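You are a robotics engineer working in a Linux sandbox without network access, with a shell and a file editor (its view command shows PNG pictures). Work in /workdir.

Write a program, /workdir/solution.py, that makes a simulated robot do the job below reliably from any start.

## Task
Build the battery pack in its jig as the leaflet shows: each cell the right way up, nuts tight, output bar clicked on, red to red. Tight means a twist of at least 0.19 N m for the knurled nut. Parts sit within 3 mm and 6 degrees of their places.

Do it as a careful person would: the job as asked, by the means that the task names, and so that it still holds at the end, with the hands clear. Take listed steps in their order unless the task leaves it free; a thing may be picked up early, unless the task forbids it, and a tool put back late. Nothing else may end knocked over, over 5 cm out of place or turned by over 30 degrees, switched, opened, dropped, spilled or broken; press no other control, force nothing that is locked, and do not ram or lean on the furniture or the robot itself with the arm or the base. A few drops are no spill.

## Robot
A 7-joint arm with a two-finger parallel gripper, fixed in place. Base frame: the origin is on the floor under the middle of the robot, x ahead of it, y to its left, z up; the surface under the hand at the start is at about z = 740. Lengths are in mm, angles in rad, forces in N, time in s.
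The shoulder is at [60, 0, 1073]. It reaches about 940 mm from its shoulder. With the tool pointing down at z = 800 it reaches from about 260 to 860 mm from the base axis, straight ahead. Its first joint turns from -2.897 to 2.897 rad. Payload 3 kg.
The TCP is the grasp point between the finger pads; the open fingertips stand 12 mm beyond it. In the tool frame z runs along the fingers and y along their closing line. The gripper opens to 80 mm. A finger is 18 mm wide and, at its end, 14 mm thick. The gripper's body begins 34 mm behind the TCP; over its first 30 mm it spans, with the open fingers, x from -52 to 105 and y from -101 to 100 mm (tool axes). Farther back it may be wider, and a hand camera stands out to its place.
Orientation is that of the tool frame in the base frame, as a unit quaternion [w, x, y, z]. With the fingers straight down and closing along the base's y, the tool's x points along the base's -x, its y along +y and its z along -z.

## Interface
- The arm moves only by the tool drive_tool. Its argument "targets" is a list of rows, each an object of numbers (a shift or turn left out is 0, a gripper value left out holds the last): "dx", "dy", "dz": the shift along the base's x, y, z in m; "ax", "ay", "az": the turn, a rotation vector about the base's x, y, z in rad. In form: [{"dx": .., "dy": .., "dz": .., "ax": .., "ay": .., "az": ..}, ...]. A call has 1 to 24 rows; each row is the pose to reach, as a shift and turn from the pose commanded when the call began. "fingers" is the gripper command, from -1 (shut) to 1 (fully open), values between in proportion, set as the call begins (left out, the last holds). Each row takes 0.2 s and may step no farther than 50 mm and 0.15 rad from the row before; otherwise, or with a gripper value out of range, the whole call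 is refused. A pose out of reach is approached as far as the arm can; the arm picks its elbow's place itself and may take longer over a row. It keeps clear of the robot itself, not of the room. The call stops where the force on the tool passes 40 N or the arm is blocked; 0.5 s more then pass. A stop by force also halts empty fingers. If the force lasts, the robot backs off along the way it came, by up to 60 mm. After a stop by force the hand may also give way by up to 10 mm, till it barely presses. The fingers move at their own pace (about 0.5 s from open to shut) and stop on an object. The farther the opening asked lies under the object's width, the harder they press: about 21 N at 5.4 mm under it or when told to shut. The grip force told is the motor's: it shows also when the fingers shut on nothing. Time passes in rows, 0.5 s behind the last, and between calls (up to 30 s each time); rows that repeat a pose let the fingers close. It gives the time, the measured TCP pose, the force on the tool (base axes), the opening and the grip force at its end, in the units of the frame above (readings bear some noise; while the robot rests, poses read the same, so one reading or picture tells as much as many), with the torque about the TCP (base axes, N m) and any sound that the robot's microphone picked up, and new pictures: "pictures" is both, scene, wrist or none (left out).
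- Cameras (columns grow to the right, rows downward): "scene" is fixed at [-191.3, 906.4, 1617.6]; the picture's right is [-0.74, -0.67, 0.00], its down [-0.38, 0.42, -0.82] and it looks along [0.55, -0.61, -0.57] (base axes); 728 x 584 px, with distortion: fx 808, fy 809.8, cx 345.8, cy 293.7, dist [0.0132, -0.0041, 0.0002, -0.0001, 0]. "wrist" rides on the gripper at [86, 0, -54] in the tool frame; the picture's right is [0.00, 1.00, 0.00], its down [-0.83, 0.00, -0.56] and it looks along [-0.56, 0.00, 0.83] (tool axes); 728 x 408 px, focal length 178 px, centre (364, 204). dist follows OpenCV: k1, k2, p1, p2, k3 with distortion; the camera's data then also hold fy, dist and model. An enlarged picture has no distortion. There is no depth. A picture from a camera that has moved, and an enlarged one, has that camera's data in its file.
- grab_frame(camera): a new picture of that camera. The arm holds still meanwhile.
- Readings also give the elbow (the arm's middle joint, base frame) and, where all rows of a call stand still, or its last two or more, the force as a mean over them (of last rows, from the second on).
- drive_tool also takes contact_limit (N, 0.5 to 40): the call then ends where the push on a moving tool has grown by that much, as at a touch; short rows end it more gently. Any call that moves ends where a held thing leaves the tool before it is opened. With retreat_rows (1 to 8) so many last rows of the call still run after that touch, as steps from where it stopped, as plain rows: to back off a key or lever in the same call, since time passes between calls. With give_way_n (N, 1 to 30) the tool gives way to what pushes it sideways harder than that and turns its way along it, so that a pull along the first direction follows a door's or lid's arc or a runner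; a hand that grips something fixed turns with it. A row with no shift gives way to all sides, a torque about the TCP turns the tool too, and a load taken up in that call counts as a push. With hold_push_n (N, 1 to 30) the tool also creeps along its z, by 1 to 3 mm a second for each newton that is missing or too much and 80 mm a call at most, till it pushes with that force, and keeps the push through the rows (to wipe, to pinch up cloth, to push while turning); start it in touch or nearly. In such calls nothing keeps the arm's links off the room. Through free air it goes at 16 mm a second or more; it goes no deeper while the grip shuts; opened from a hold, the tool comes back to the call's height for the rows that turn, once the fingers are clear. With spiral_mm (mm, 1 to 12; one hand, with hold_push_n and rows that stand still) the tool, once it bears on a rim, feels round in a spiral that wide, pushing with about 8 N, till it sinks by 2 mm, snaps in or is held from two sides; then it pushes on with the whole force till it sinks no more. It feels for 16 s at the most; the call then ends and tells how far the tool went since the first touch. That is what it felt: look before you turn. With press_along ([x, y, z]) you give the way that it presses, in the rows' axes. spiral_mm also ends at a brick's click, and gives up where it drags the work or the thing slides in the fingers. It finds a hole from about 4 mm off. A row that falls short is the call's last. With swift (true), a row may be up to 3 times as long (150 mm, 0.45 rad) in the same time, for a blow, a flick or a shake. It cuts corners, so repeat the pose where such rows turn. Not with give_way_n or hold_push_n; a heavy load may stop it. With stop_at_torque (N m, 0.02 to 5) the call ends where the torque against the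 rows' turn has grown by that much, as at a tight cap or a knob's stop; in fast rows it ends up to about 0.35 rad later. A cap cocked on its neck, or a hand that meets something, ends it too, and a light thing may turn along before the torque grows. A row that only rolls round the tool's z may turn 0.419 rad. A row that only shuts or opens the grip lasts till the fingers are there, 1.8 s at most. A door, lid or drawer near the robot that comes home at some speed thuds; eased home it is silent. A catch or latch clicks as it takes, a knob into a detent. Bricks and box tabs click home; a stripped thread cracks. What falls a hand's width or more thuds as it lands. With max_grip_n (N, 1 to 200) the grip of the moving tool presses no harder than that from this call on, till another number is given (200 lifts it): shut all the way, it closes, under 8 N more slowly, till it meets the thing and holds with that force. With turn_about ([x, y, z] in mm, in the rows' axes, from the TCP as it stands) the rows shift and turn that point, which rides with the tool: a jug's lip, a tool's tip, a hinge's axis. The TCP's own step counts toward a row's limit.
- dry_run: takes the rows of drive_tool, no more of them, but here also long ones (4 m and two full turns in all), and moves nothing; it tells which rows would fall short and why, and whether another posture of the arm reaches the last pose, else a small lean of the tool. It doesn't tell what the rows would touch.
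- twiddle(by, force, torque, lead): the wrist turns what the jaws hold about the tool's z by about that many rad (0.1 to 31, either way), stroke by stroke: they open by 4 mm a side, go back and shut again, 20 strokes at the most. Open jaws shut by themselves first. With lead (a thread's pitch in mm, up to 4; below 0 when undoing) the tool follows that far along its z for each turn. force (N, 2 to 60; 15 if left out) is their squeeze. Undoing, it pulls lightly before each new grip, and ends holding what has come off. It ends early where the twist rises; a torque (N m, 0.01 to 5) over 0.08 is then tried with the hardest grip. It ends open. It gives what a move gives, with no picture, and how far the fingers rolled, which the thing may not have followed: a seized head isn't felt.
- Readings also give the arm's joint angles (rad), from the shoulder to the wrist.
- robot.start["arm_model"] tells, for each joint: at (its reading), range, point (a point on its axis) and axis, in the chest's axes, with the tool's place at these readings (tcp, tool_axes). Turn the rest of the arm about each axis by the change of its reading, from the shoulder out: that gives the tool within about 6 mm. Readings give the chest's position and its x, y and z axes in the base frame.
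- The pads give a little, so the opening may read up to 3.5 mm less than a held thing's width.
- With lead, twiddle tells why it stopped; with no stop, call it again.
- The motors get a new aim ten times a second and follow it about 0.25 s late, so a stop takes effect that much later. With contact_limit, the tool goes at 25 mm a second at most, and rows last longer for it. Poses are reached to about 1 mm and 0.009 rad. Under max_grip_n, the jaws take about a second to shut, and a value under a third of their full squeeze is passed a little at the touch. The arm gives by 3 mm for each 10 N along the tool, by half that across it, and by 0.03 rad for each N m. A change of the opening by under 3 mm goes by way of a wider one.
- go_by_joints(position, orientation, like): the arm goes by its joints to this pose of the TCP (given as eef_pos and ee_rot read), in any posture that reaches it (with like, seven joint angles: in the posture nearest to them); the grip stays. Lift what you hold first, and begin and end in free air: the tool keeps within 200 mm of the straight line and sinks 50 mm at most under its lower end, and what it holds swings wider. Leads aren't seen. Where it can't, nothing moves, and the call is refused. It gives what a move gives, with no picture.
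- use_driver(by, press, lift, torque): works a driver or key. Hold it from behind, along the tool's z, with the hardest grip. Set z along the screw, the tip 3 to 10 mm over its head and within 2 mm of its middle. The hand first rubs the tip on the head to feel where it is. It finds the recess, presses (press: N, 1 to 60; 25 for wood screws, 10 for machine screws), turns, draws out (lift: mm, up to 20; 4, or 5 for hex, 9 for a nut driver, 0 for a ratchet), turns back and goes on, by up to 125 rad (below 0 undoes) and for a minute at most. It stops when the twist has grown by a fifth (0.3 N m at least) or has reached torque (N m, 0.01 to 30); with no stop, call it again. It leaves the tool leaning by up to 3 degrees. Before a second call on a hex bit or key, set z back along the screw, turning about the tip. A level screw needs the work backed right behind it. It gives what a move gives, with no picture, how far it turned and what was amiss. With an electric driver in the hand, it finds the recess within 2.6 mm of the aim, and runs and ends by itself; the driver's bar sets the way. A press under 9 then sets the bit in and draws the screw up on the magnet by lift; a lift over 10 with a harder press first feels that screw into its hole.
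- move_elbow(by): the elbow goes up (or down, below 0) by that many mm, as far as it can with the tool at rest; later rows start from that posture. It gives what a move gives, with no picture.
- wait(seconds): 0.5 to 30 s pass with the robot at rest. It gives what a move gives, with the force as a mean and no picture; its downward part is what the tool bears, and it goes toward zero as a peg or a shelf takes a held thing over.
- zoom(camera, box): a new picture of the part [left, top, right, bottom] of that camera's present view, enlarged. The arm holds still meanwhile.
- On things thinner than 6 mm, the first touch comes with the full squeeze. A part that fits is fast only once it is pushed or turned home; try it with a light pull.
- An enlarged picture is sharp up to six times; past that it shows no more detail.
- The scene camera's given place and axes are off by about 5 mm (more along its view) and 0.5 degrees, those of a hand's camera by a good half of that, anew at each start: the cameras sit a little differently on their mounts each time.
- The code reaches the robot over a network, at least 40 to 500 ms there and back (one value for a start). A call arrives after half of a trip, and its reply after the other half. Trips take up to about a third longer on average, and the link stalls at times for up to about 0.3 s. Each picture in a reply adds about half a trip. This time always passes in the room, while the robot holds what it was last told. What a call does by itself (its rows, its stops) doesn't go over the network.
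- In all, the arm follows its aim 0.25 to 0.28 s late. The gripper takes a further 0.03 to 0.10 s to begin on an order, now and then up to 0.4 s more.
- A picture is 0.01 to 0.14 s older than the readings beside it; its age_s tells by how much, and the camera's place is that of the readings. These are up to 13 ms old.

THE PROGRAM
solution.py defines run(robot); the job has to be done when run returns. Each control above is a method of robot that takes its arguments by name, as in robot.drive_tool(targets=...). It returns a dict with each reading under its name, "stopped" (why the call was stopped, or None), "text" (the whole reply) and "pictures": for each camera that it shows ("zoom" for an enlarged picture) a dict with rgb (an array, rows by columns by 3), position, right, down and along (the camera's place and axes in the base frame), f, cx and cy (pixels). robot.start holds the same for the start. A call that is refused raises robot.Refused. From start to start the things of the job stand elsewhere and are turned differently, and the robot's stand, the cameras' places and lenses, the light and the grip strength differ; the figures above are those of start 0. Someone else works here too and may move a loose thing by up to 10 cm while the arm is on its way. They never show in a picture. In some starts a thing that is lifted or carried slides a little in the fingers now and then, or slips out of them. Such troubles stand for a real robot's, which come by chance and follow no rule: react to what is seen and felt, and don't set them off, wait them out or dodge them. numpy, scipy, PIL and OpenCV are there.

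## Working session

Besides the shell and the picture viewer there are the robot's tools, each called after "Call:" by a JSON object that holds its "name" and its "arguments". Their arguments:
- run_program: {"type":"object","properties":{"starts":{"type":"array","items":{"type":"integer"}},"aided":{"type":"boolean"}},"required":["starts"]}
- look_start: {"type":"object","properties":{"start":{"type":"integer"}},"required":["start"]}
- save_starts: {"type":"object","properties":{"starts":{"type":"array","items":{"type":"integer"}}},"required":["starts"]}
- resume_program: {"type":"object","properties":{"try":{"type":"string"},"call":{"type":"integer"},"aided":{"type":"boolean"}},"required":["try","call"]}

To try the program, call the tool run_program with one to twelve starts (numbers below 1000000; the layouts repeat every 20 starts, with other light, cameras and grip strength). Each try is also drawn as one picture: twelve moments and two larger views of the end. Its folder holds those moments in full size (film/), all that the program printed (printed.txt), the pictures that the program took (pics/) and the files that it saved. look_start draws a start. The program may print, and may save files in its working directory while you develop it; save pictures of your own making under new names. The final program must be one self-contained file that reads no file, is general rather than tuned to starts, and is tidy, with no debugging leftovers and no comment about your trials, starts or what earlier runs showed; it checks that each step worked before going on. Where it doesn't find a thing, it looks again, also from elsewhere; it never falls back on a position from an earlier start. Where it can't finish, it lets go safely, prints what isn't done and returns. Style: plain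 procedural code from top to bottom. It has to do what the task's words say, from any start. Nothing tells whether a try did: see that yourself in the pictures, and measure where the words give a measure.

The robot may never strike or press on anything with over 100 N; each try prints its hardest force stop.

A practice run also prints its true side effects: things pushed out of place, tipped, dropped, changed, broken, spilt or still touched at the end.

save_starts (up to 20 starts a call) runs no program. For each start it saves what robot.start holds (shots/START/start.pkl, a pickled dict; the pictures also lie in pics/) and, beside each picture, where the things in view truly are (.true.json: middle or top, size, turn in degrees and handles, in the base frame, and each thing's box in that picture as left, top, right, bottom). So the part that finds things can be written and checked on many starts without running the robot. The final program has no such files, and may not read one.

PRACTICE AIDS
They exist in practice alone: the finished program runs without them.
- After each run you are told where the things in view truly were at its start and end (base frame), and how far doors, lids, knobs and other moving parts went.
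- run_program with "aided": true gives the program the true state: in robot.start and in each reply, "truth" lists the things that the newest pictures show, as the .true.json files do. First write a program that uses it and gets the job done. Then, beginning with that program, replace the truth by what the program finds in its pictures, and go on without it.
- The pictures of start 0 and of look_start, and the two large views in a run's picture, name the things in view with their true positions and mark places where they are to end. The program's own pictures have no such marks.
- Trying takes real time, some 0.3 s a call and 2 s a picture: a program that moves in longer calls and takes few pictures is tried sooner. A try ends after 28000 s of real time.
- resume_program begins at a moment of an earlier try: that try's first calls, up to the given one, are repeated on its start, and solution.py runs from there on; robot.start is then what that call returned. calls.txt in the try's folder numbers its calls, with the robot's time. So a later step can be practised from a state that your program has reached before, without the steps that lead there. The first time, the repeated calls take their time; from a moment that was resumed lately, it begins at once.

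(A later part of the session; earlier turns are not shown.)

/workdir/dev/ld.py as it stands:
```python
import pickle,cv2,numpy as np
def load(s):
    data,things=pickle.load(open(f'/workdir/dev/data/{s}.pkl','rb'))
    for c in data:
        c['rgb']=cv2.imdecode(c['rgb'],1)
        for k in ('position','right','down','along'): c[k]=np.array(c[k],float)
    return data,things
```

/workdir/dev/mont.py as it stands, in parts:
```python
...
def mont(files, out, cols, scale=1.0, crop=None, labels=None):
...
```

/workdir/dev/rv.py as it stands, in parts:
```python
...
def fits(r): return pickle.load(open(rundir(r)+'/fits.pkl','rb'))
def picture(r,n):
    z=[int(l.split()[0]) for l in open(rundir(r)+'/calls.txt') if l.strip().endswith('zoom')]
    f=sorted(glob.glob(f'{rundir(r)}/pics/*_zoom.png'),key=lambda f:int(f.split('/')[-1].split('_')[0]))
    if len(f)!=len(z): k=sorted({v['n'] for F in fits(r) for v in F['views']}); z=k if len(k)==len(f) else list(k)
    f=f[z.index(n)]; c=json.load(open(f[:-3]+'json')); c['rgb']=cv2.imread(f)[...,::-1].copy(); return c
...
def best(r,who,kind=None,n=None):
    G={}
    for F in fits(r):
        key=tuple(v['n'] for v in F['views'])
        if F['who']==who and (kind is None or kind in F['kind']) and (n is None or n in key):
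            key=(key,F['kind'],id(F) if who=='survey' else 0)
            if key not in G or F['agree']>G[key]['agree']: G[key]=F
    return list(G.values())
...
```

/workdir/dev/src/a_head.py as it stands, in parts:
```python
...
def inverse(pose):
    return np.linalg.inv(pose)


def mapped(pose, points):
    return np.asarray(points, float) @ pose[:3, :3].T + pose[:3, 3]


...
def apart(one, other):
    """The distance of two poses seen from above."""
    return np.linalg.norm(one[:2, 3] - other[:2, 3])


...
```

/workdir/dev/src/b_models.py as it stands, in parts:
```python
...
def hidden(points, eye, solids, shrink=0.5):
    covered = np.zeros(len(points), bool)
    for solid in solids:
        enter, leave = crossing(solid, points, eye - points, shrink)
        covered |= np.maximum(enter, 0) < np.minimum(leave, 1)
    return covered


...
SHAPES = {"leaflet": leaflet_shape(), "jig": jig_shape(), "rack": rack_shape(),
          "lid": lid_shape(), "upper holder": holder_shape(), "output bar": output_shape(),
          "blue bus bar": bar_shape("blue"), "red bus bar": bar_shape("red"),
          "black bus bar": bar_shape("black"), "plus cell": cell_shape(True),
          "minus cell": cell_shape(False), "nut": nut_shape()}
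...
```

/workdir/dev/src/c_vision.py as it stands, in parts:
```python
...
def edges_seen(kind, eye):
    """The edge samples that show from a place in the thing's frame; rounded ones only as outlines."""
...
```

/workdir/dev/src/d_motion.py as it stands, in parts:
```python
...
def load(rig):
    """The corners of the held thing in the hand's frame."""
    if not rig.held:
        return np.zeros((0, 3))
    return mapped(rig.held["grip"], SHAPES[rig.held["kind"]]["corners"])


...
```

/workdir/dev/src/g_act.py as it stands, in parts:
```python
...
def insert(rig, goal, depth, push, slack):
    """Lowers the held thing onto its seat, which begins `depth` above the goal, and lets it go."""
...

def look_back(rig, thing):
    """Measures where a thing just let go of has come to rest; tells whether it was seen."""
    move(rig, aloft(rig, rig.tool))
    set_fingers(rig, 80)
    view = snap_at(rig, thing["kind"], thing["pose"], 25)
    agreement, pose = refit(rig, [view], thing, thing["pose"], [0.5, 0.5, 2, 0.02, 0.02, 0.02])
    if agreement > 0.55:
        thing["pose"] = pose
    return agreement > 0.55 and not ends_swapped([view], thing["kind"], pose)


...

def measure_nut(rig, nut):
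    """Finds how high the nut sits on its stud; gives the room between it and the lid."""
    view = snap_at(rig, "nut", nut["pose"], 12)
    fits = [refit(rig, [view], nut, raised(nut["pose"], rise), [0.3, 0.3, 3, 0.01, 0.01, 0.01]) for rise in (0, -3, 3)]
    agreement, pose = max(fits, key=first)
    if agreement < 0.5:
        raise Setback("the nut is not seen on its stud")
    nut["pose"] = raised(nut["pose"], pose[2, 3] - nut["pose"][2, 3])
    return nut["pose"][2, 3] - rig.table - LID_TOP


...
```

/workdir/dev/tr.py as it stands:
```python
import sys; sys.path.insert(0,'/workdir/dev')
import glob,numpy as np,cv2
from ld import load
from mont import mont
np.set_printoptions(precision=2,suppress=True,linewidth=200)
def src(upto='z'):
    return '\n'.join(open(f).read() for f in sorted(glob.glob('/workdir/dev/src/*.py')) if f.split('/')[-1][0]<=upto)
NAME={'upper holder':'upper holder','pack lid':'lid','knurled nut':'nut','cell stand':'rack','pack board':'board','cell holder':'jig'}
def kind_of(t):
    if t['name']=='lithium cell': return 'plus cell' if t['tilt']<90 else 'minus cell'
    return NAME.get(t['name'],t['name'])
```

View /tmp/a.png

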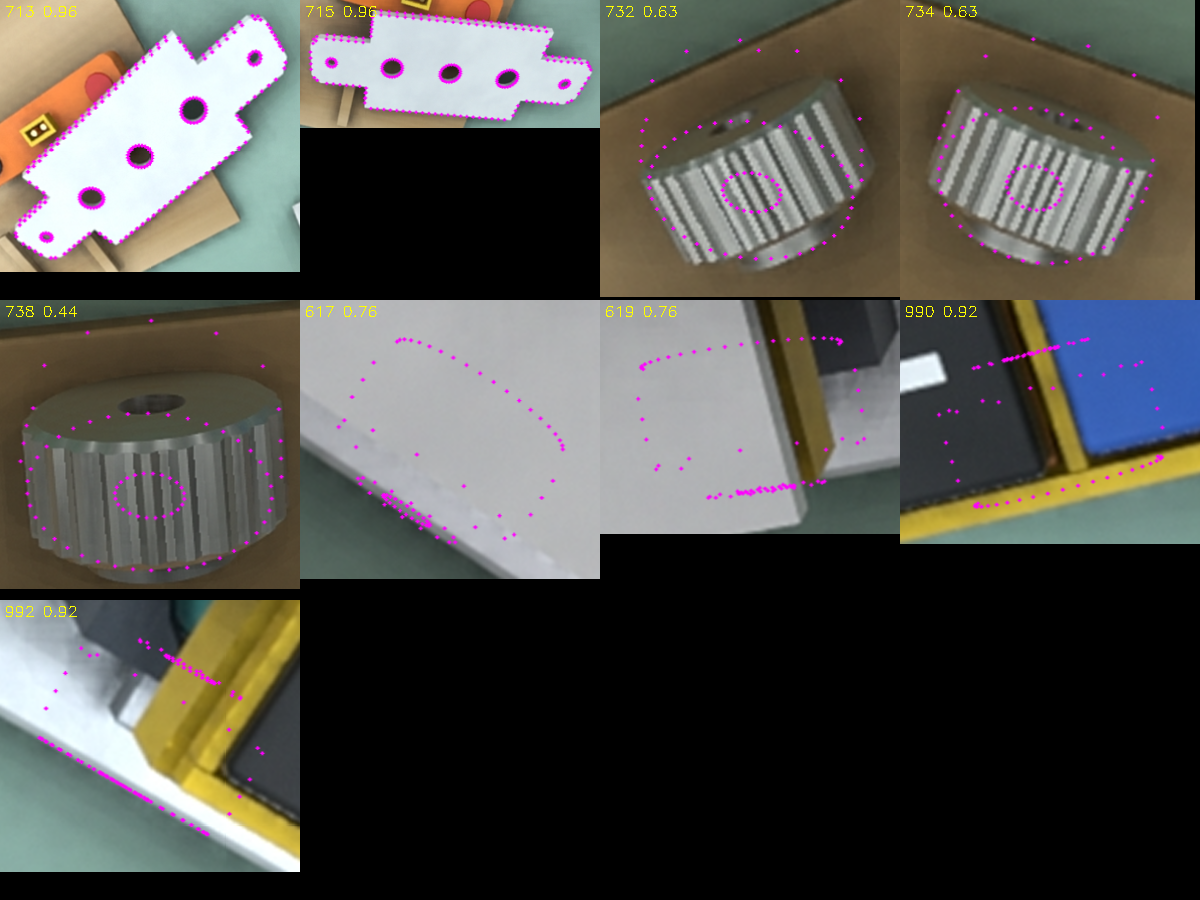

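```bash
cd /workdir; export OMP_NUM_THREADS=1; lg(){ awk -F'[][ ]' -v a=$2 -v b=$3 '/^\[/ && $2>=a && $2<=b' runs/022_start$1/log.txt; }; lg 2 245 270 | grep -E "pin_down ->|fit pick|plan_grasp ->|!!" | cut -c1-220; lg 2 410 443 | grep -v -E "survey|find_leaflet|^\[42[5-9]|^\[43" | cut -c1-230; python3 - <<'E'
import sys; sys.path.insert(0,'dev')
from rv import *
ims=[picture('022_start2',n)['rgb'][...,::-1] for n in [v['n'] for F in fits('022_start2') if F['who']=='find_leaflet' and 250<F['views'][0]['n']<270 for v in F['views']][2:4]]
mont(ims,'/tmp/a.png',2,0.8)
E
for r in runs/019_* runs/020_* runs/021_* runs/022_*; do grep -E "DROP|not in the fingers|no longer where|left the|sit well" $r/log.txt | grep -v '  \. ' | awk -v r=$r '/DROP/{d=1;next} {if(!d) print r, $0; d=0}' | cut -c1-110; done | grep -v "022_start1[25].*no longer"
```

```text
[249 499s] pin_down -> (np.True_, '[837.7 371.  740.6] tilt 0.0 yaw -4.4 err [ 0.7 -0.   0.6] true tilt 0 yaw -4.0') (0.1s)
[249 499s] plan_grasp -> at [-73.57   0.    15.86] pitch 10 open 46 [764.4 376.6 756.5] twist -33 lean 10 (0.1s)
[251 502s]   fit pick [251] upper holder 0.26 moved [0.5 1.  1.1] [0.7 0.4 0.6] [838.2 371.9 741.6] tilt 0.9 yaw -3.8 err [-82.7   4.8   1.6] true tilt 0 yaw -6.0
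[251 502s] !! pick the upper holder is no longer where it was
[269 540s] pin_down -> (np.True_, '[921.8 367.2 740.7] tilt 0.1 yaw -6.0 err [0.8 0.2 0.7] true tilt 0 yaw -6.0') (0.1s)
[269 540s] plan_grasp -> None (0.1s)
[269 540s] plan_grasp -> None (0.1s)
[269 540s] !! pick the hand cannot get at the upper holder
[410 864s]     . drive 16 {} [817.0, 288.1, 990.0] F [0.4, 0.7, 0.5] gap 80.1 
[412 868s]     . drive 12 {} [780.1, 369.3, 991.2] F [0.5, -0.2, 0.3] gap 80.1 
[413 868s] pin_down upper holder
[413 868s]   fit pin_down [411, 413] upper holder 0.59 moved [ 1.1  0.2 -0.3] [ 2.  -1.7 -0.6] [894.9 369.9 740.3] tilt 0.2 yaw -6.1 err [-26.1   2.9   0.3] true tilt 0 yaw -6.0
[413 868s]   fit pin_down [411, 413] upper holder 0.60 moved [ 1.2  0.5 -0.9] [ 2.  -1.1  1.7] [894.9 369.9 740.3] tilt 0.2 yaw -6.1 err [-26.1   2.9   0.3] true tilt 0 yaw -6.0
[413 868s]   fit pin_down [411, 413] upper holder 0.59 moved [ 0.  0. -0.] [-0.  0. -0.] [894.9 369.9 740.3] tilt 0.0 yaw -6.1 err [-26.    2.9   0.3] true tilt 0 yaw -6.0
[413 868s] pin_down -> (np.True_, '[894.9 369.9 740.3] tilt 0.0 yaw -6.1 err [-26.    2.9   0.3] true tilt 0 yaw -6.0') (0.1s)
[413 868s]   seated False [274.4 300.3 -65.6]
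[413 868s] plan_grasp upper holder
[413 868s] plan_grasp -> at [-76.5    0.    14.79] pitch 30 open 46 [818.9 378.  755.1] twist 147 lean 30 (0.1s)
[413 868s] pick upper holder (array([[  0.87,  -0.  ,   0.5 , -76.5 ],
[414 874s]     . drive 24 {} [807.9, 376.6, 924.5] F [-0.7, 0.7, -0.3] gap 80.1 
[415 878s]     . drive 18 {} [818.9, 379.4, 793.5] F [0.4, 0.1, -0.2] gap 80.1 
[416 879s]     . drive 2 {} [818.9, 378.0, 795.3] F [0.1, 0.3, 1.1] gap 80.1 
[416 879s]   settled 1 [ 0.  -0.   0.2] [ 0.  1. -2.]
[417 879s]   fit pick [417] upper holder 0.58 moved [0.4 0.  0. ] [-0.1 -0.1  0. ] [895.4 370.  740.3] tilt 0.1 yaw -6.1 err [-25.7   3.    0.3] true tilt 0 yaw -6.0
[417 879s]   fit pick [411, 413, 417] upper holder 0.59 moved [ 0.4  0.  -0.2] [-0.2 -0.1 -0. ] [895.3 369.9 740.1] tilt 0.2 yaw -6.1 err [-25.7   3.    0.1] true tilt 0 yaw -6.0
[418 881s]     . drive 4 {'fingers': 0.1499999999999999} [818.9, 378.1, 795.2] F [-1.0, -0.3, 0.2] gap 46.0 
[418 881s]   settled 0 [-0.3 -0.   0.5] [ 3.  3. -1.]
[419 884s]     . drive 9 {'contact_limit': 5} [818.8, 376.8, 756.8] F [-0.5, 0.3, 0.5] gap 46.0 
[420 885s]     . drive 2 {} [819.7, 377.3, 756.0] F [-0.2, 0.0, -0.7] gap 46.0 
[421 886s]     . drive 2 {} [820.1, 378.4, 755.2] F [-0.3, -0.3, 3.7] gap 45.8 
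[422 887s]     . drive 2 {} [819.9, 378.7, 755.2] F [2.2, -1.4, 4.7] gap 46.2 
[423 888s]     . drive 2 {} [819.1, 378.4, 755.1] F [2.9, -0.9, 5.1] gap 45.8 
[423 888s]   settled 4 [-0.1  0.3  0.4] [ 2. -1.  1.]
[424 890s]     . drive 4 {'fingers': -1.0} [817.0, 380.2, 755.1] F [-2.5, 0.5, 6.1] gap 0.0 
[424 890s] !! pick the upper holder is not in the fingers
[424 890s] recover 10
[424 890s] unwind
[441 936s]     . drive 12 {} [789.9, 349.4, 989.8] F [-0.4, 0.0, -0.2] gap 80.1 
[442 936s] pin_down upper holder
[442 936s]   fit pin_down [440, 442] upper holder 0.55 moved [ 0.4  0.2 -0.9] [ 0.2 -1.7 -0.4] [926.7 356.7 740.3] tilt 0.1 yaw 168.6 err [-26.3   5.7   0.3] true tilt 0 yaw -11.0
[442 936s]   fit pin_down [440, 442] upper holder 0.56 moved [ 2.3  0.2 -0.3] [-0.2 -2.3 -1.5] [926.7 356.7 740.3] tilt 0.1 yaw 168.7 err [-26.3   5.7   0.3] true tilt 0 yaw -11.0
[442 936s]   fit pin_down [440, 442] upper holder 0.56 moved [ 0.  0. -0.] [-0.   0.  -0.1] [926.7 356.7 740.3] tilt 0.0 yaw 168.6 err [-26.3   5.7   0.3] true tilt 0 yaw -11.0
[442 936s] pin_down -> (np.True_, '[926.7 356.7 740.3] tilt 0.0 yaw 168.6 err [-26.3   5.7   0.3] true tilt 0 yaw -11.0') (0.1s)
[442 936s]   seated False [306.1 287.  -65.6]
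[442 936s] plan_grasp upper holder
[442 936s] plan_grasp -> None (0.1s)
[442 936s] clear_way upper holder
[442 936s] plan_grasp upper holder
[442 936s] plan_grasp -> None (0.1s)
[442 936s] pick upper holder
[442 936s] !! pick the hand cannot get at the upper holder
[442 936s] recover 11
[442 936s] unwind
[443 938s]     . drive 3 {} [789.8, 350.4, 989.0] F [1.2, -0.7, -0.3] gap 80.1 
runs/019_start1 [143 310s] !! insert the minus cell is not in the fingers
runs/019_start1 [356 740s] !! insert the black bus bar is not in the fingers
runs/019_start2 [314 622s] !! look_in_hand the blue bus bar does not sit well in the fingers
runs/019_start2 [314 622s] !! insert the blue bus bar does not sit well in the fingers
runs/020_start1 [486 1266s] !! pick the output bar is no longer where it was
runs/020_start10 [211 448s] !! put_down the minus cell is not in the fingers
runs/020_start10 [231 502s] !! pick the minus cell is no longer where it was
runs/020_start10 [455 958s] !! pick the nut is no longer where it was
runs/020_start11 [326 686s] !! insert the red bus bar is not in the fingers
runs/020_start7 [144 291s] !! insert the minus cell is not in the fingers
runs/020_start7 [402 776s] !! pick the lid is not in the fingers
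runs/022_start2 [251 502s] !! pick the upper holder is no longer where it was
runs/022_start2 [424 890s] !! pick the upper holder is not in the fingers
runs/022_start4 [427 835s] !! pick the minus cell is no longer where it was
runs/022_start6 [819 2255s] !! pick the black bus bar is no longer where it was
runs/022_start6 [1345 3231s] !! pick the nut is not in the fingers
runs/022_start6 [1372 3287s] !! pick the nut is not in the fingers
runs/022_start9 [569 1105s] !! pick the nut is no longer where it was
```

View /tmp/a.png

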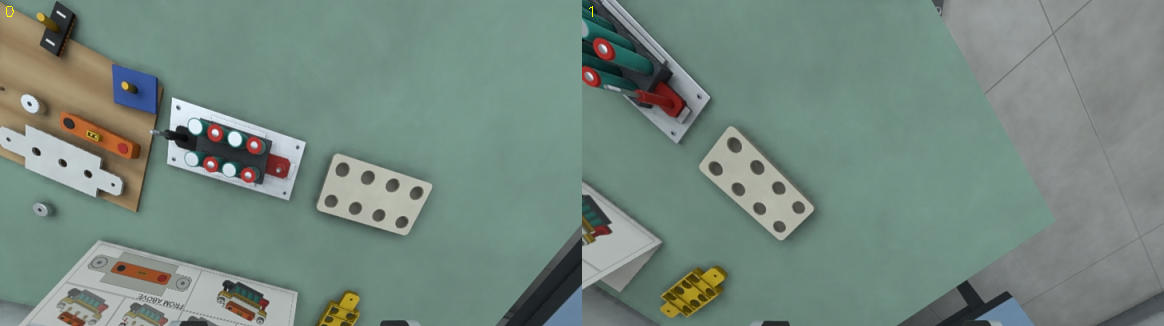

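```bash
cd /workdir; export OMP_NUM_THREADS=1; lg(){ awk -F'[][ ]' -v a=$2 -v b=$3 '/^\[/ && $2>=a && $2<=b' runs/022_start$1/log.txt; }; lg 15 80 107 | grep -v -E "survey|find_leaflet|fit pin_down|settled" | cut -c1-200; echo; lg 6 1152 1260 | grep -E "pin_down ->|plan_grasp ->|!!|height|look_in_hand ->|DROP|seated" | cut -c1-200; echo; lg 4 327 508 | grep -E "pin_down ->|plan_grasp ->|!!|height|look_in_hand ->|DROP|seated|plan_put_down ->|clear_way" | cut -c1-200
```

```text
[80 168s]     . drive 14 {} [554.9, 325.6, 988.9] F [0.3, 0.3, 0.1] gap 79.9 
[82 171s]     . drive 11 {} [498.3, 393.2, 991.2] F [-0.6, 0.4, 0.3] gap 79.9 
[83 171s] pin_down plus cell
[83 171s] pin_down -> (np.True_, '[534.4 333.8 777.5] tilt 113.2 yaw -37.4 err [ 0.4 -0.8  0.8] true tilt 113 yaw 25.0') (0.0s)
[83 171s]   seated False [-106.7  124.1   27.6]
[83 171s] plan_grasp plus cell
[83 171s] plan_grasp -> at [-6.69  0.   60.67] pitch 68 open 33 [478.  349.  759.8] twist 125 lean 45 (0.1s)
[83 171s] pick plus cell (array([[-0.37, -0.  ,  0.93, -6.69],
[84 177s]     . drive 24 {} [484.1, 363.5, 926.6] F [-0.5, -0.3, -0.1] gap 79.9 
[85 181s]     . drive 18 {} [477.8, 349.3, 797.9] F [0.1, 0.8, 0.0] gap 79.9 
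[86 181s]   fit pick [86] plus cell 0.82 moved [0.2 0.4 0.5] [-0.  -0.2 -0.1] [534.6 334.2 778.1] tilt 113.4 yaw -15.1 err [ 0.6 -0.4  1.2] true tilt 113 yaw 25.0
[86 181s]   fit pick [81, 83, 86] plus cell 0.84 moved [-0.1 -0.1  0.2] [ 0.1 -0.3 -0.3] [534.4 333.7 777.7] tilt 113.4 yaw -15.0 err [ 0.4 -0.7  0.8] true tilt 113 yaw 25.0
[87 183s]     . drive 4 {'fingers': -0.17500000000000004} [477.9, 349.1, 798.0] F [0.4, -0.3, 0.7] gap 32.6 
[88 186s]     . drive 9 {'contact_limit': 5} [478.9, 349.4, 763.6] F [0.3, -0.5, -0.6] gap 32.6 
[89 186s]     . drive 2 {} [477.9, 350.0, 759.7] F [-0.1, 0.0, 1.0] gap 32.6 
[90 187s]     . drive 2 {} [478.0, 348.4, 760.8] F [0.4, 0.7, -0.4] gap 32.6 
[91 188s]     . drive 2 {} [478.4, 350.4, 758.9] F [0.5, 1.0, 0.4] gap 32.6 
[92 190s]     . drive 2 {} [477.7, 349.2, 760.0] F [-0.5, -0.4, 0.3] gap 32.6 
[93 191s]     . drive 4 {'fingers': -1.0} [477.8, 349.3, 759.8] F [0.0, -0.1, 0.3] gap 19.9 
[94 193s]     . drive 7 {'contact_limit': 20} [477.8, 349.1, 784.8] F [-0.6, 0.0, -1.0] gap 19.9 
[94 193s] plan_place 33
[94 193s] plan_place -> None (0.0s)
[94 193s] put_down
[95 195s]     . drive 5 {} [476.4, 348.1, 898.6] F [0.6, -0.6, 0.8] gap 19.9 
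[95 195s] look_in_hand
[96 195s]   fit look_in_hand [96] plus cell 0.78 moved [-0.2 -0.6  0.5] [ 0.  -0.1 -0.1] [532.8 332.2 917. ] tilt 113.5 yaw -14.6 err [-0.1 -0.4  1.1] true tilt 113 yaw 23.0
[96 195s]   fit look_in_hand [96] plus cell 0.87 moved [-4.9  0.4 10.2] [ -3.  -13.   -0.5] [533.5 332.  915.2] tilt 111.7 yaw -14.5 err [ 0.1 -0.5  0.3] true tilt 113 yaw 23.0
[96 195s]   fit look_in_hand [96] plus cell 0.76 moved [-0.7  0.2  1.9] [-0.5 -1.9 -0. ] [532.8 332.2 917.1] tilt 113.6 yaw -14.5 err [-0.1 -0.4  1.1] true tilt 113 yaw 23.0
[96 195s]   fit look_in_hand [96] plus cell 0.86 moved [-3.9 -0.3 13.9] [ -2.9 -13.1  -0.8] [533.6 332.  914.9] tilt 111.4 yaw -15.4 err [ 0.2 -0.5  0.1] true tilt 113 yaw 23.0
[96 195s]   fit look_in_hand [96] plus cell 0.77 moved [-0.8  0.1  2.2] [-0.5 -2.1 -0.1] [532.8 332.1 917. ] tilt 113.6 yaw -15.3 err [-0.1 -0.4  1.1] true tilt 113 yaw 23.0
[96 195s]   fit look_in_hand [96] plus cell 0.66 moved [-1.7 -2.1 14.6] [ -0.9 -12.7  -2.4] [535.2 330.3 907.3] tilt 103.8 yaw -8.8 err [ 0.7 -0.8 -3. ] true tilt 113 yaw 23.0
[96 195s]   fit look_in_hand [96] plus cell 0.92 moved [-1.9  1.7  8.5] [-3.5 -7.9  1.3] [533.3 332.1 915.9] tilt 112.3 yaw -13.4 err [ 0.1 -0.5  0.6] true tilt 113 yaw 23.0
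[96 195s] look_in_hand -> (np.True_, array([53.89,  0.59, 29.76]), 67) (1.8s)
[96 195s] plan_put_down
[96 195s] plan_place 76
[96 195s] plan_place -> None (0.0s)
[96 195s] plan_place 76
[96 195s] plan_place -> [438.  238.6 826.3] twist 58 lean 67 (0.0s)
[96 195s] plan_put_down -> [437.4 245.1 765.1] tilt 0.0 yaw 90.0 err [ -64.6  -95.9 -102. ] true tilt 113 yaw 23.0 (0.1s)
[97 200s]     . drive 24 {} [444.3, 258.1, 940.8] F [0.3, 0.0, -1.2] gap 19.9 
[98 203s]     . drive 10 {} [439.1, 239.3, 949.4] F [-0.4, -1.1, -1.0] gap 19.9 
[98 203s] look_in_hand
[99 203s]   fit look_in_hand [99] plus cell 0.79 moved [ 0.4 -1.4  0.2] [-1.2  0.1 -0. ] [438.6 244.3 888.4] tilt 1.3 yaw 90.0 err [-0.2 -0.9 -0.7] true tilt 1 yaw 73.0
[99 203s]   fit look_in_hand [99] plus cell 0.77 moved [-0.1 -3.3  1. ] [-2.2  0.7 -0.3] [438.6 243.9 888.4] tilt 1.6 yaw 90.3 err [-0.2 -1.1 -0.7] true tilt 1 yaw 73.0
[99 203s]   fit look_in_hand [99] plus cell 0.74 moved [ 0. -0. -0.] [ 0. -0.  0.] [438.6 243.9 888.4] tilt 1.6 yaw 90.4 err [-0.2 -1.1 -0.7] true tilt 1 yaw 73.0
[99 203s]   fit look_in_hand [99] plus cell 0.70 moved [ -1.2 -10.1  -2.4] [-9.4  2.  -0.9] [437.9 252.7 889.2] tilt 6.6 yaw 89.9 err [-0.6  2.7 -0.1] true tilt 1 yaw 73.0
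[99 203s]   fit look_in_hand [99] plus cell 0.77 moved [ 0.7 -8.7 -0.8] [-8.  -0.5  0.2] [438.6 244.  888.4] tilt 1.5 yaw 90.1 err [-0.2 -1.1 -0.7] true tilt 1 yaw 73.0
[99 203s]   fit look_in_hand [99] plus cell 0.44 moved [ -2.3 -11.1  -4.6] [-9.5  3.3 -1.2] [437.9 260.2 892.1] tilt 12.4 yaw 90.4 err [-0.9  6.7  2.3] true tilt 1 yaw 73.0
[99 203s]   fit look_in_hand [99] plus cell 0.72 moved [-0.1 -8.  -3. ] [-6.3  0.7 -0.3] [437.9 252.2 889.2] tilt 6.1 yaw 90.1 err [-0.6  2.5 -0.1] true tilt 1 yaw 73.0
[99 203s] look_in_hand -> (np.True_, array([54.27,  0.21, 28.37]), 68) (3.5s)
[100 205s]     . drive 5 {} [438.5, 239.1, 850.7] F [0.1, -0.2, -0.9] gap 19.9 
[101 208s]     . drive 13 {'contact_limit': 4} [437.8, 238.5, 826.2] F [-0.6, -0.9, -0.2] gap 19.9 the forearm leant on something, up to 44 N|hardest press of base, trunk or arm so far: 43 N|stops so 
[102 209s]     . drive 4 {'fingers': -0.30000000000000004} [437.8, 238.6, 826.2] F [-0.1, 0.5, 0.4] gap 28.1 the forearm leant on something, up to 6 N|hardest press of base, trunk or arm so far: 43 N|
[103 211s]     . drive 7 {'contact_limit': 10} [437.4, 238.8, 850.8] F [0.6, 0.5, -1.0] gap 28.1 hardest press of base, trunk or arm so far: 43 N|stops so far: 1
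[104 214s]     . drive 24 {} [453.9, 233.5, 963.2] F [0.1, -0.3, -0.2] gap 28.1 out of reach, approached as far as the arm can: row 13 (row 13: joint 5, 6 at its end (1 is at the shoulder); short by 6
[105 215s]     . drive 2 {} [453.9, 233.5, 963.3] F [-0.3, 0.7, 0.2] gap 28.1 hardest press of base, trunk or arm so far: 43 N|stops so far: 1
[105 215s] recover 3
[105 215s] unwind
[106 216s]     . drive 3 {} [453.0, 234.1, 971.2] F [0.7, 1.1, 0.3] gap 28.1 out of reach, approached as far as the arm can: row 2 (row 2: joint 5, 6 at its end (1 is at the shoulder); short by 20.0 m
[106 216s] !! unwind the arm did not get there: out of reach
[106 216s] !! recover the arm did not get there: out of reach
[106 216s] recover 4
[106 216s] unwind
[107 217s]     . drive 3 {} [451.1, 235.2, 979.5] F [0.2, -0.4, -0.1] gap 28.1 out of reach, approached as far as the arm can: row 2 (row 2: joint 5, 6 at its end (1 is at the shoulder); short by 10.0

[1156 2870s] pin_down -> (np.True_, '[ 627.7 -223.1  745.8] tilt 0.0 yaw -12.9 err [-0.3 -1.1  0.3] true tilt 0 yaw 168.0') (0.1s)
[1156 2870s]   seated False [  58.  -260.4  -88.8]
[1156 2870s] plan_grasp -> at [ 0.  0. 15.] pitch 0 open 36.8 [ 627.7 -223.1  760.8] twist 45 lean 0 (0.2s)
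[1161 2879s] !! pick something is in the way at the nut
[1179 2916s] pin_down -> (np.True_, '[ 627.4 -223.   746.3] tilt 0.0 yaw -7.4 err [-0.6 -1.   0.8] true tilt 0 yaw 168.0') (0.0s)
[1179 2916s]   seated False [  57.8 -260.3  -88.2]
[1179 2916s] plan_grasp -> at [ 0.  0. 15.] pitch 0 open 36.8 [ 627.4 -223.   761.3] twist 15 lean 0 (0.1s)
[1184 2924s] !! pick something is in the way at the nut
[1202 2961s] pin_down -> (np.True_, '[ 627.8 -223.   746.5] tilt 1.3 yaw 1.9 err [-0.1 -1.   1. ] true tilt 0 yaw 169.0') (0.0s)
[1202 2961s]   seated False [  58.1 -260.2  -88.1]
[1202 2961s] plan_grasp -> at [-0.  0. 15.] pitch 0 open 36.8 [ 628.1 -223.1  761.5] twist 75 lean 1 (0.1s)
[1212 2979s] look_in_hand -> (np.True_, array([ 0.52, -0.39, 14.64]), 0) (1.3s)
[1214 2982s] DROP nut [570.  38. 863.] from jig [ -0. -81. 123.]
[1217 2986s]   height 14.23 off [-0.32  0.13]
[1217 2986s]   height 14.23 off [-0.32  0.13]
[1218 2988s] !! insert the nut is not in the fingers
[1236 3032s] pin_down -> (np.True_, '[ 697.6 -346.7  740.4] tilt 0.0 yaw -10.0 err [-0.4 -0.7  0.9] true tilt 0 yaw 59.0') (0.0s)
[1236 3032s]   seated False [ 128.  -384.   -94.2]
[1236 3032s] plan_grasp -> at [ 0.  0. 15.] pitch 0 open 36.8 [ 697.6 -346.7  755.4] twist 45 lean 0 (0.1s)
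[1245 3048s] look_in_hand -> (np.True_, array([-0.24, -0.49, 14.33]), 0) (1.1s)
[1246 3051s]   height 18.24 off [-0.63 -1.52]
[1246 3051s]   height 18.24 off [-0.63 -1.52]
[1249 3054s] look_in_hand -> (np.True_, array([ 0.03, -0.46, 14.4 ]), 0) (1.2s)
[1250 3057s]   height 18.07 off [-0.83 -1.11]
[1250 3057s]   height 18.07 off [-0.83 -1.11]
[1253 3060s] look_in_hand -> (np.True_, array([ 0.01, -0.49, 14.17]), 0) (1.2s)
[1254 3062s]   height 18.20 off [ 1.09 -0.22]
[1254 3062s]   height 18.20 off [ 1.09 -0.22]
[1257 3066s] look_in_hand -> (np.True_, array([ 0.52, -0.21, 14.2 ]), 0) (1.2s)
[1258 3068s]   height 17.97 off [-1.6  -0.59]
[1258 3068s]   height 17.97 off [-1.6  -0.59]
[1259 3070s] !! insert the nut does not go onto its seat

[327 635s] !! insert the minus cell is not in the fingers
[345 675s] pin_down -> (np.True_, '[655.4 397.4 768.2] tilt 88.1 yaw -6.7 err [-2.8 -2.1  0.4] true tilt 90 yaw 144.0') (1.1s)
[345 675s]   seated False [ 15.1 317.4  18.4]
[345 675s] plan_grasp -> at [-9.99  0.   58.34] pitch 88 open 33 [689.6 444.2 780.1] twist 19 lean 0 (0.2s)
[355 691s] look_in_hand -> (np.True_, array([60.65,  0.36,  8.98]), 90) (1.3s)
[355 691s] plan_put_down -> [494.9 483.  775.4] tilt 90.0 yaw 179.9 err [-183.    90.3 -114.6] true tilt 90 yaw 143.0 (0.0s)
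[357 694s] look_in_hand -> (np.True_, array([60.91,  0.17,  9.12]), 90) (1.2s)
[365 710s] pin_down -> (np.True_, '[495.7 486.9 749.5] tilt 88.2 yaw 5.8 err [-0.1 -2.8 -0.4] true tilt 90 yaw 180.0') (0.8s)
[365 710s]   seated False [-144.6  407.    -0.4]
[365 710s] plan_grasp -> at [-6.12  0.   61.8 ] pitch 58 open 33 [496.  548.5 757.5] twist 38 lean 30 (0.1s)
[374 725s] look_in_hand -> (np.True_, array([50.31, -0.18, 37.36]), 58) (1.4s)
[374 725s] plan_put_down -> [484.8 524.6 764.4] tilt 0.0 yaw 120.0 err [ -9.2  -0.4 -94.3] true tilt 90 yaw -168.0 (0.1s)
[377 732s] look_in_hand -> (np.True_, array([50.4 , -0.12, 37.6 ]), 59) (1.7s)
[386 750s] pin_down -> (np.False_, '[485.7 523.7 811.9] tilt 178.8 yaw 115.7 err [-0.5  0.4  1.6] true tilt 0 yaw -62.0') (0.8s)
[404 792s] pin_down -> (np.True_, '[785.7  70.9 750.8] tilt 90.0 yaw 5.8 err [-0.8 -0.2 -0.2] true tilt 90 yaw -174.0') (2.1s)
[404 792s]   seated False [145.4  -9.    1. ]
[404 792s] plan_grasp -> at [-5.91 -1.04 35.  ] pitch 90 open 80 [788.1  36.  756.7] twist 3 lean 10 (4.2s)
[414 809s] look_in_hand -> (np.True_, array([ 0.32, 35.47,  6.17]), 90) (1.4s)
[414 809s] plan_put_down -> [470.5 110.  755.8] tilt 90.3 yaw 129.1 err [-117.6   -3.6  -29.4] true tilt 180 yaw -113.0 (0.1s)
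[416 813s] look_in_hand -> (np.True_, array([ 0.81, 35.56,  6.01]), 90) (1.3s)
[424 827s] pin_down -> (np.True_, '[463.1 109.6 750.3] tilt 90.0 yaw 17.1 err [-0.4 -0.1 -0.7] true tilt 90 yaw -163.0') (0.1s)
[424 827s]   seated False [-177.2   29.7    0.5]
[424 827s] plan_grasp -> at [-6.77 -0.   60.46] pitch 70 open 33 [481.   51.9 757.1] twist 100 lean 20 (0.2s)
[427 835s] !! pick the minus cell is no longer where it was
[445 876s] pin_down -> (np.True_, '[489.4  25.3 750.6] tilt 90.0 yaw 40.2 err [-0.8  0.3 -0.4] true tilt 90 yaw 40.0') (0.1s)
[445 876s]   seated False [-150.9  -54.7    0.8]
[445 876s] plan_grasp -> at [-9.66 -2.59 58.  ] pitch 90 open 33 [524.8 -20.7 760.3] twist 133 lean 15 (1.2s)
[459 899s] look_in_hand -> (np.True_, array([-57.45,   0.67,   9.56]), 90) (1.1s)
[459 899s] plan_put_down -> [471.1 183.  775.3] tilt 90.0 yaw 165.0 err [-136.1   15.9   -9.7] true tilt 180 yaw -110.0 (0.0s)
[461 904s] look_in_hand -> (np.True_, array([-57.18,   1.06,   9.58]), 90) (1.1s)
[469 918s] pin_down -> (np.True_, '[470.7 184.5 750.6] tilt 90.0 yaw 164.9 err [-0.5  0.4 -0.4] true tilt 90 yaw -15.0') (1.1s)
[469 918s]   seated False [-169.6  104.6    0.8]
[469 918s] plan_grasp -> at [-6.77  0.   60.46] pitch 70 open 33 [455.  126.1 757.3] twist 57 lean 20 (0.1s)
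[479 936s] look_in_hand -> (np.True_, array([-54.16,   0.54,  27.44]), 70) (1.3s)
[479 936s] plan_put_down -> [416.4 181.6 742.4] tilt 0.0 yaw -120.0 err [ -45.6   31.6 -114.3] true tilt 90 yaw -15.0 (0.1s)
[481 941s] look_in_hand -> (np.True_, array([-53.84,   0.62,  27.3 ]), 70) (2.0s)
[490 960s] pin_down -> (np.True_, '[417.  181.7 740.6] tilt 0.0 yaw -127.8 err [-1.1  0.7  0.9] true tilt 180 yaw 17.0') (0.1s)
[490 960s]   seated False [-223.3  101.7   -9.2]
[490 960s] plan_grasp -> at [ 0.   0.  65.2] pitch 0 open 33 [416.9 181.7 805.8] twist 45 lean 0 (0.2s)
[499 975s] look_in_hand -> (np.True_, array([-0.09, -0.21, 64.81]), 1) (1.1s)
[503 985s]   height 0.36 off [ 0.01 -0.6 ]
[503 985s]   height 0.36 off [ 0.01 -0.6 ]
[508 992s]   seated True [-0.9 -0.5  0.8]
```

```bash
cd /workdir; export OMP_NUM_THREADS=1; cat dev/t_fall.py; cat dev/t_plan.py; grep -E "^\[10[1-6] " runs/022_start15/log.txt | grep "  \. " | cut -c1-420; sed -n 99,104p runs/022_start15/calls.txt; grep -h -o "the [a-z ]* leant on something, up to [0-9]* N" runs/0{19,20,21,22}_*/log.txt | sort | uniq -c; python3 - <<'E'
import sys; sys.path.insert(0,'dev')
from rv import *
F=[F for F in fits('022_start15') if F['views'][0]['n']==99][0]
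T=F['tool']; print(T); print([(k,p[:3,3].round()) for k,p in F['things']])
E
python3 -c "
import pickle,glob
f=sorted(glob.glob('/workdir/shots/*/start.pkl'))[0]; s=pickle.load(open(f,'rb')); print(s['arm_model']); print(s.keys())"
```

```text
from t_plan import *
CASES=[('plus cell',90),('minus cell',90),('red bus bar',106),('blue bus bar',132),('nut',90),('nut',180),('output bar',90)]
for kind,tip in CASES[int(sys.argv[1])::2]:
  for hd,r in ((0,500),(90,500),(180,700),(250,450)):
    R=rig_for(5); R.doubted=[]; seat=next(s for k,s in JOBS if k==kind)
    at=polar(r,-38,740); R.things=[x for x in R.things if apart(x['pose'],frame(at))>130 or x['fixed']]; R.board=R.board[np.linalg.norm(R.board[:,:2]-at[:2],axis=1)>120]
    th=dict(kind=kind,pose=frame(at)@spin(hd)@lying(kind,tip,0),fixed=False); R.things.append(th); out=[]
    for _ in range(5):
        txt,th,again=step(R,kind,seat,th); out.append(re.sub(r' at \[.*?\]| c7|^\S+ +','',txt))
        if not again: break
    print(kind,tip,hd,r,' > '.join(out),flush=True)
import sys,time; sys.path.insert(0,'/workdir/dev')
from rv import *
def rig_for(s):
    R,T=pickle.load(open(f'/workdir/dev/data/rig_{s}.p','rb'))
    found=R.things; R.things=[x for x in found if x['kind'] in('jig','rack','leaflet')]
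    R.jig['pose']=frame(R.jig['pose'][:3,3])@spin(90)
    for x in R.things: x['fixed']=x is R.jig
    for t in T:
        k=kind_of(t)
        if k in('jig','rack','leaflet','board'): continue
        tilt=t['tilt']%180; yaw=t['yaw']
        c=[x for x in found if x['kind']==k and np.linalg.norm(middle_of(x)-t['centre'])<12]
        if k=='output bar' and c and c[0]['pose'][:3,0]@spin(yaw)[:3,0]<0: yaw+=180
        P=spin(yaw)@spin(tilt,(1,0,0)); P[:3,3]=np.array(t['centre'])-P[:3,:3]@SHAPES[k]['middle']
        R.things.append(dict(kind=k,pose=P,fixed=False))
    R.failed=[];R.held=None;R.tool=hand_pose((500,0,900),0)
    return R
JOBS=[("minus cell" if n//2%2 else "plus cell",(x,y,10)) for n,(x,y) in enumerate(HOLES)]+[("upper holder",(0,0,66))]+[(f"{c} bus bar",(x,0,80)) for c,x in zip(("black","blue","red"),PINS)]+[("lid",(0,0,86.7)),("nut",(-82,0,95)),("nut",(82,0,95)),("output bar",(0,0,92))]
def step(R,kind,seat,thing=None):
    goals=R.jig["pose"] @ [frame(seat) @ spin(turn) for turn in range(0, 360, SHAPES[kind]["repeat"] or 15)]
    th=thing or loose(R,kind)[0]
    t0=time.time()
    try: g,o,w=plan_grasp(R,th,goals)
    except TypeError:
        p=plan_grasp(R,th,ignored=GRIPS)
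        if p:
            o=min([x for x in loose(R,*GRIPS) if x is not th],key=lambda o:clearance(th['pose']@p[0],p[1],cloud_of([o]))); at=o['pose'][:3,3].copy(); g,_,w=plan_grasp(R,o); o.update(grip=inverse(g),width=w); R.held=o; forget(R,o); R.tool=o['pose']@g; o['pose']=plan_put_down(R); R.things.append(o); R.held=None; return f'CLEAR {o["kind"]} {at.round()} to {o["pose"][:3,3].round()}',th,True
        th['fixed']=True; return f'{kind}: NO GRASP r{radius(th["pose"][:3,3]):.0f}',th,False
    t1=time.time(); h=th['pose']@g; room=clearance(h,o,cloud_of([x for x in R.things if x is not th]))
    th.update(grip=inverse(g),width=w); R.held=th; forget(R,th); R.tool=raised(h,25)
    goal=plan_place(R,goals,33); t2=time.time()
    txt=f"{kind[:5]} w{w:.0f} x{g[0,3]:.0f} z{g[2,3]:.0f} p{angle(g[:3,2],-UP):.0f} l{angle(h[:3,2],-UP):.0f} c{room:.0f}"
    if goal is None:
        pd=plan_put_down(R); hh=pd@inverse(th['grip']); txt+=f" PUTDOWN tilt {angle(pd[:3,2],UP):.0f} lean {angle(hh[:3,2],-UP):.0f} at {pd[:2,3].round()} {time.time()-t2:.0f}s"; th['pose']=raised(pd,740-mapped(pd,SHAPES[kind]['corners'])[:,2].min())
    else: th['pose']=goal; th['fixed']=True
    R.things.append(th); R.held=None
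    if t2-t0>3: txt+=f' ({t1-t0:.0f}+{t2-t1:.0f}s)'
    return txt,th,goal is None
if __name__=='__main__':
  for s in map(int,sys.argv[1:]):
    R=rig_for(s); out=[]
    todo=list(JOBS)
    while todo:
        kind,seat=next((j for j in todo if j[0]=='plus cell'),todo[0]); todo.remove((kind,seat))
        for _ in range(4):
            txt,th,again=step(R,kind,seat)
            if not re.search(r' p0 l0 c[5-7]$',txt) or not re.search(' x-?0 ',txt): out.append(txt)
            if not again: break
    print(s,'; '.join(out),flush=True)
[101 208s]     . drive 13 {'contact_limit': 4} [437.8, 238.5, 826.2] F [-0.6, -0.9, -0.2] gap 19.9 the forearm leant on something, up to 44 N|hardest press of base, trunk or arm so far: 43 N|stops so far: 1|stopped in row 11: the arm was blocked (forearm on something outside); the commanded pose is now the measured one
[102 209s]     . drive 4 {'fingers': -0.30000000000000004} [437.8, 238.6, 826.2] F [-0.1, 0.5, 0.4] gap 28.1 the forearm leant on something, up to 6 N|hardest press of base, trunk or arm so far: 43 N|stops so far: 1
[103 211s]     . drive 7 {'contact_limit': 10} [437.4, 238.8, 850.8] F [0.6, 0.5, -1.0] gap 28.1 hardest press of base, trunk or arm so far: 43 N|stops so far: 1
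[104 214s]     . drive 24 {} [453.9, 233.5, 963.2] F [0.1, -0.3, -0.2] gap 28.1 out of reach, approached as far as the arm can: row 13 (row 13: joint 5, 6 at its end (1 is at the shoulder); short by 6.0 mm and 0.105 rad)|hardest press of base, trunk or arm so far: 43 N|stops so far: 1
[105 215s]     . drive 2 {} [453.9, 233.5, 963.3] F [-0.3, 0.7, 0.2] gap 28.1 hardest press of base, trunk or arm so far: 43 N|stops so far: 1
[106 216s]     . drive 3 {} [453.0, 234.1, 971.2] F [0.7, 1.1, 0.3] gap 28.1 out of reach, approached as far as the arm can: row 2 (row 2: joint 5, 6 at its end (1 is at the shoulder); short by 20.0 mm and 0.017 rad)|hardest press of base, trunk or arm so far: 43 N|stops so far: 1
99 203.1 s zoom
100 204.9 s drive_tool
101 207.7 s drive_tool
102 209.2 s drive_tool
103 211.2 s drive_tool
104 214.4 s drive_tool
      1 the forearm leant on something, up to 44 N
      1 the forearm leant on something, up to 6 N
[[ -0.    -1.    -0.01 439.1 ]
 [ -0.39  -0.01   0.92 239.3 ]
 [ -0.92   0.    -0.39 949.4 ]
 [  0.     0.     0.     1.  ]]
[('jig', array([620., 169., 740.])), ('plus cell', array([600., 211., 750.])), ('leaflet', array([859., 275., 740.])), ('rack', array([566., 410., 740.])), ('lid', array([746., -96., 754.])), ('upper holder', array([736., 473., 741.])), ('output bar', array([675., -43., 746.])), ('blue bus bar', array([535.,   9., 743.])), ('red bus bar', array([ 412., -107.,  740.])), ('black bus bar', array([440.,  44., 740.])), ('plus cell', array([592., 435., 745.])), ('plus cell', array([595., 388., 745.])), ('minus cell', array([597., 341., 745.])), ('minus cell', array([590., 482., 744.])), ('minus cell', array([537., 432., 745.])), ('minus cell', array([539., 385., 744.])), ('nut', array([ 620., -107.,  745.])), ('nut', array([ 698.,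 -284.,  740.]))]
{'at': [0.1206, -0.33336, 0.00611, 2.54591, 0.00244, 0.92886, 0.12479], 'range': [[-2.86234, 2.86234], [-1.72788, 1.72788], [-2.86234, 2.86234], [0.10472, 3.03687], [-2.86234, 2.86234], [-0.57596, 3.12414], [-3.64774, 2.07694]], 'point': [[60.0, 0.0, 0.0], [60.0, 0.0, 0.0], [-42.7, -12.4, 298.6], [34.7, -2.6, 325.6], [388.8, 42.1, 161.8], [388.8, 42.1, 161.8], [476.2, 53.0, 54.8]], 'axis': [[0.0, 0.0, 1.0], [-0.1203, 0.9927, 0.0], [-0.3249, -0.0394, 0.9449], [-0.126, 0.992, -0.002], [0.7948, 0.0997, -0.5986], [-0.1245, 0.9922, 0.0], [0.0002, 0.0, -1.0]], 'slides': [False, False, False, False, False, False, False], 'tcp': [476.2, 53.0, -45.2], 'tool_axes': [[-1.0, 0.0, -0.0002], [0.0, 1.0, 0.0], [0.0002, 0.0, -1.0]]}
dict_keys(['stopped', 'text', 'clock', 'eef_pos', 'ee_rot', 'wrist_force', 'ft_torque', 'finger_gap', 'grasp_force', 'joint angles', 'elbow', 'chest position', 'chest axes', 'pictures', 'arm_model'])
```

```bash
cd /workdir; export OMP_NUM_THREADS=1; cat > dev/t_vis.py <<'E'
import sys; sys.path.insert(0,'/workdir/dev')
from rv import *
S={}
for r in sys.argv[1:]:
  for who in ('pin_down','pick','look_in_hand','look_back','measure_nut'):
    for F in best(r,who):
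        if F['agree']<0.55: continue
        near=[(p,[s for s in SHAPES[k]['solids'] if s['opaque']]) for k,p in F['things'] if apart(p,F['pose'])<170]
        tot=vis=vh=0
        for v in F['views']:
            eye=v['pose'][:3,3]; P=mapped(F['pose'],edges_seen(F['kind'],mapped(inverse(F['pose']),eye))[:,:3]); ok=np.ones(len(P),bool); tot+=len(P)
            for i,(pl,so) in enumerate([v['hand']]+near):
                b=inverse(pl); ok&=~hidden(mapped(b,P),mapped(b,eye),so,-0.7)
                if i==0: vh+=ok.sum()
            vis+=ok.sum()
        S.setdefault((who,F['kind'].split()[-1]),[]).append((round(vis/tot,2),r[4:],F['views'][0]['n']))
for k,v in sorted(S.items()): v.sort(); print(k,len(v),[(float(a),b,c) for a,b,c in v[:3]],float(v[len(v)//2][0]))
E
python3 dev/t_vis.py 020_start{1,7,10,11,13,17}; echo; python3 dev/t_vis.py 022_start{4,9,12} | grep pin_down
```

```text
('look_back', 'bar') 24 [(0.7, 'start10', 398), (0.75, 'start1', 285), (0.75, 'start11', 314)] 0.84
('look_back', 'cell') 48 [(0.82, 'start17', 187), (0.83, 'start17', 276), (0.84, 'start1', 109)] 0.85
('look_back', 'holder') 6 [(0.58, 'start10', 342), (0.58, 'start7', 288), (0.63, 'start1', 260)] 0.65
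('look_back', 'lid') 6 [(0.64, 'start11', 388), (0.67, 'start13', 360), (0.69, 'start1', 362)] 0.69
('look_back', 'nut') 12 [(1.0, 'start1', 387), (1.0, 'start1', 430), (1.0, 'start10', 497)] 1.0
('look_in_hand', 'bar') 25 [(0.55, 'start11', 354), (0.56, 'start13', 264), (0.56, 'start7', 375)] 0.66
('look_in_hand', 'cell') 57 [(0.72, 'start17', 244), (0.73, 'start17', 246), (0.78, 'start10', 67)] 0.83
('look_in_hand', 'holder') 6 [(0.33, 'start7', 278), (0.81, 'start1', 246), (0.84, 'start17', 291)] 0.94
('look_in_hand', 'lid') 6 [(0.34, 'start7', 432), (0.64, 'start1', 349), (0.66, 'start17', 397)] 0.67
('look_in_hand', 'nut') 12 [(0.77, 'start13', 377), (0.79, 'start11', 438), (0.8, 'start1', 420)] 0.82
('measure_nut', 'nut') 69 [(0.95, 'start10', 553), (0.95, 'start10', 570), (0.95, 'start10', 573)] 0.97
('pick', 'bar') 52 [(0.96, 'start7', 315), (1.0, 'start1', 263), (1.0, 'start1', 267)] 1.0
('pick', 'cell') 108 [(0.84, 'start1', 83), (0.84, 'start1', 88), (0.84, 'start1', 111)] 0.92
('pick', 'holder') 12 [(1.0, 'start1', 234), (1.0, 'start1', 239), (1.0, 'start10', 316)] 1.0
('pick', 'lid') 14 [(1.0, 'start1', 338), (1.0, 'start1', 343), (1.0, 'start10', 428)] 1.0
('pick', 'nut') 24 [(1.0, 'start1', 365), (1.0, 'start1', 371), (1.0, 'start1', 407)] 1.0
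('pin_down', 'bar') 27 [(0.96, 'start7', 315), (1.0, 'start1', 263), (1.0, 'start1', 287)] 1.0
('pin_down', 'cell') 55 [(0.84, 'start1', 83), (0.84, 'start1', 111), (0.84, 'start1', 134)] 0.92
('pin_down', 'holder') 6 [(1.0, 'start1', 234), (1.0, 'start10', 316), (1.0, 'start11', 232)] 1.0
('pin_down', 'lid') 7 [(1.0, 'start1', 338), (1.0, 'start10', 428), (1.0, 'start11', 363)] 1.0
('pin_down', 'nut') 13 [(1.0, 'start1', 365), (1.0, 'start1', 407), (1.0, 'start10', 451)] 1.0

('pin_down', 'bar') 27 [(0.09, 'start9', 880), (0.74, 'start12', 1253), (0.81, 'start4', 1405)] 1.0
('pin_down', 'cell') 90 [(0.0, 'start12', 166), (0.07, 'start12', 251), (0.09, 'start12', 208)] 0.29
('pin_down', 'holder') 6 [(0.65, 'start9', 357), (0.8, 'start12', 1147), (1.0, 'start12', 1111)] 1.0
('pin_down', 'lid') 21 [(1.0, 'start12', 1311), (1.0, 'start12', 1340), (1.0, 'start4', 684)] 1.0
('pin_down', 'nut') 40 [(0.23, 'start9', 635), (0.23, 'start9', 653), (0.23, 'start9', 671)] 0.36
```

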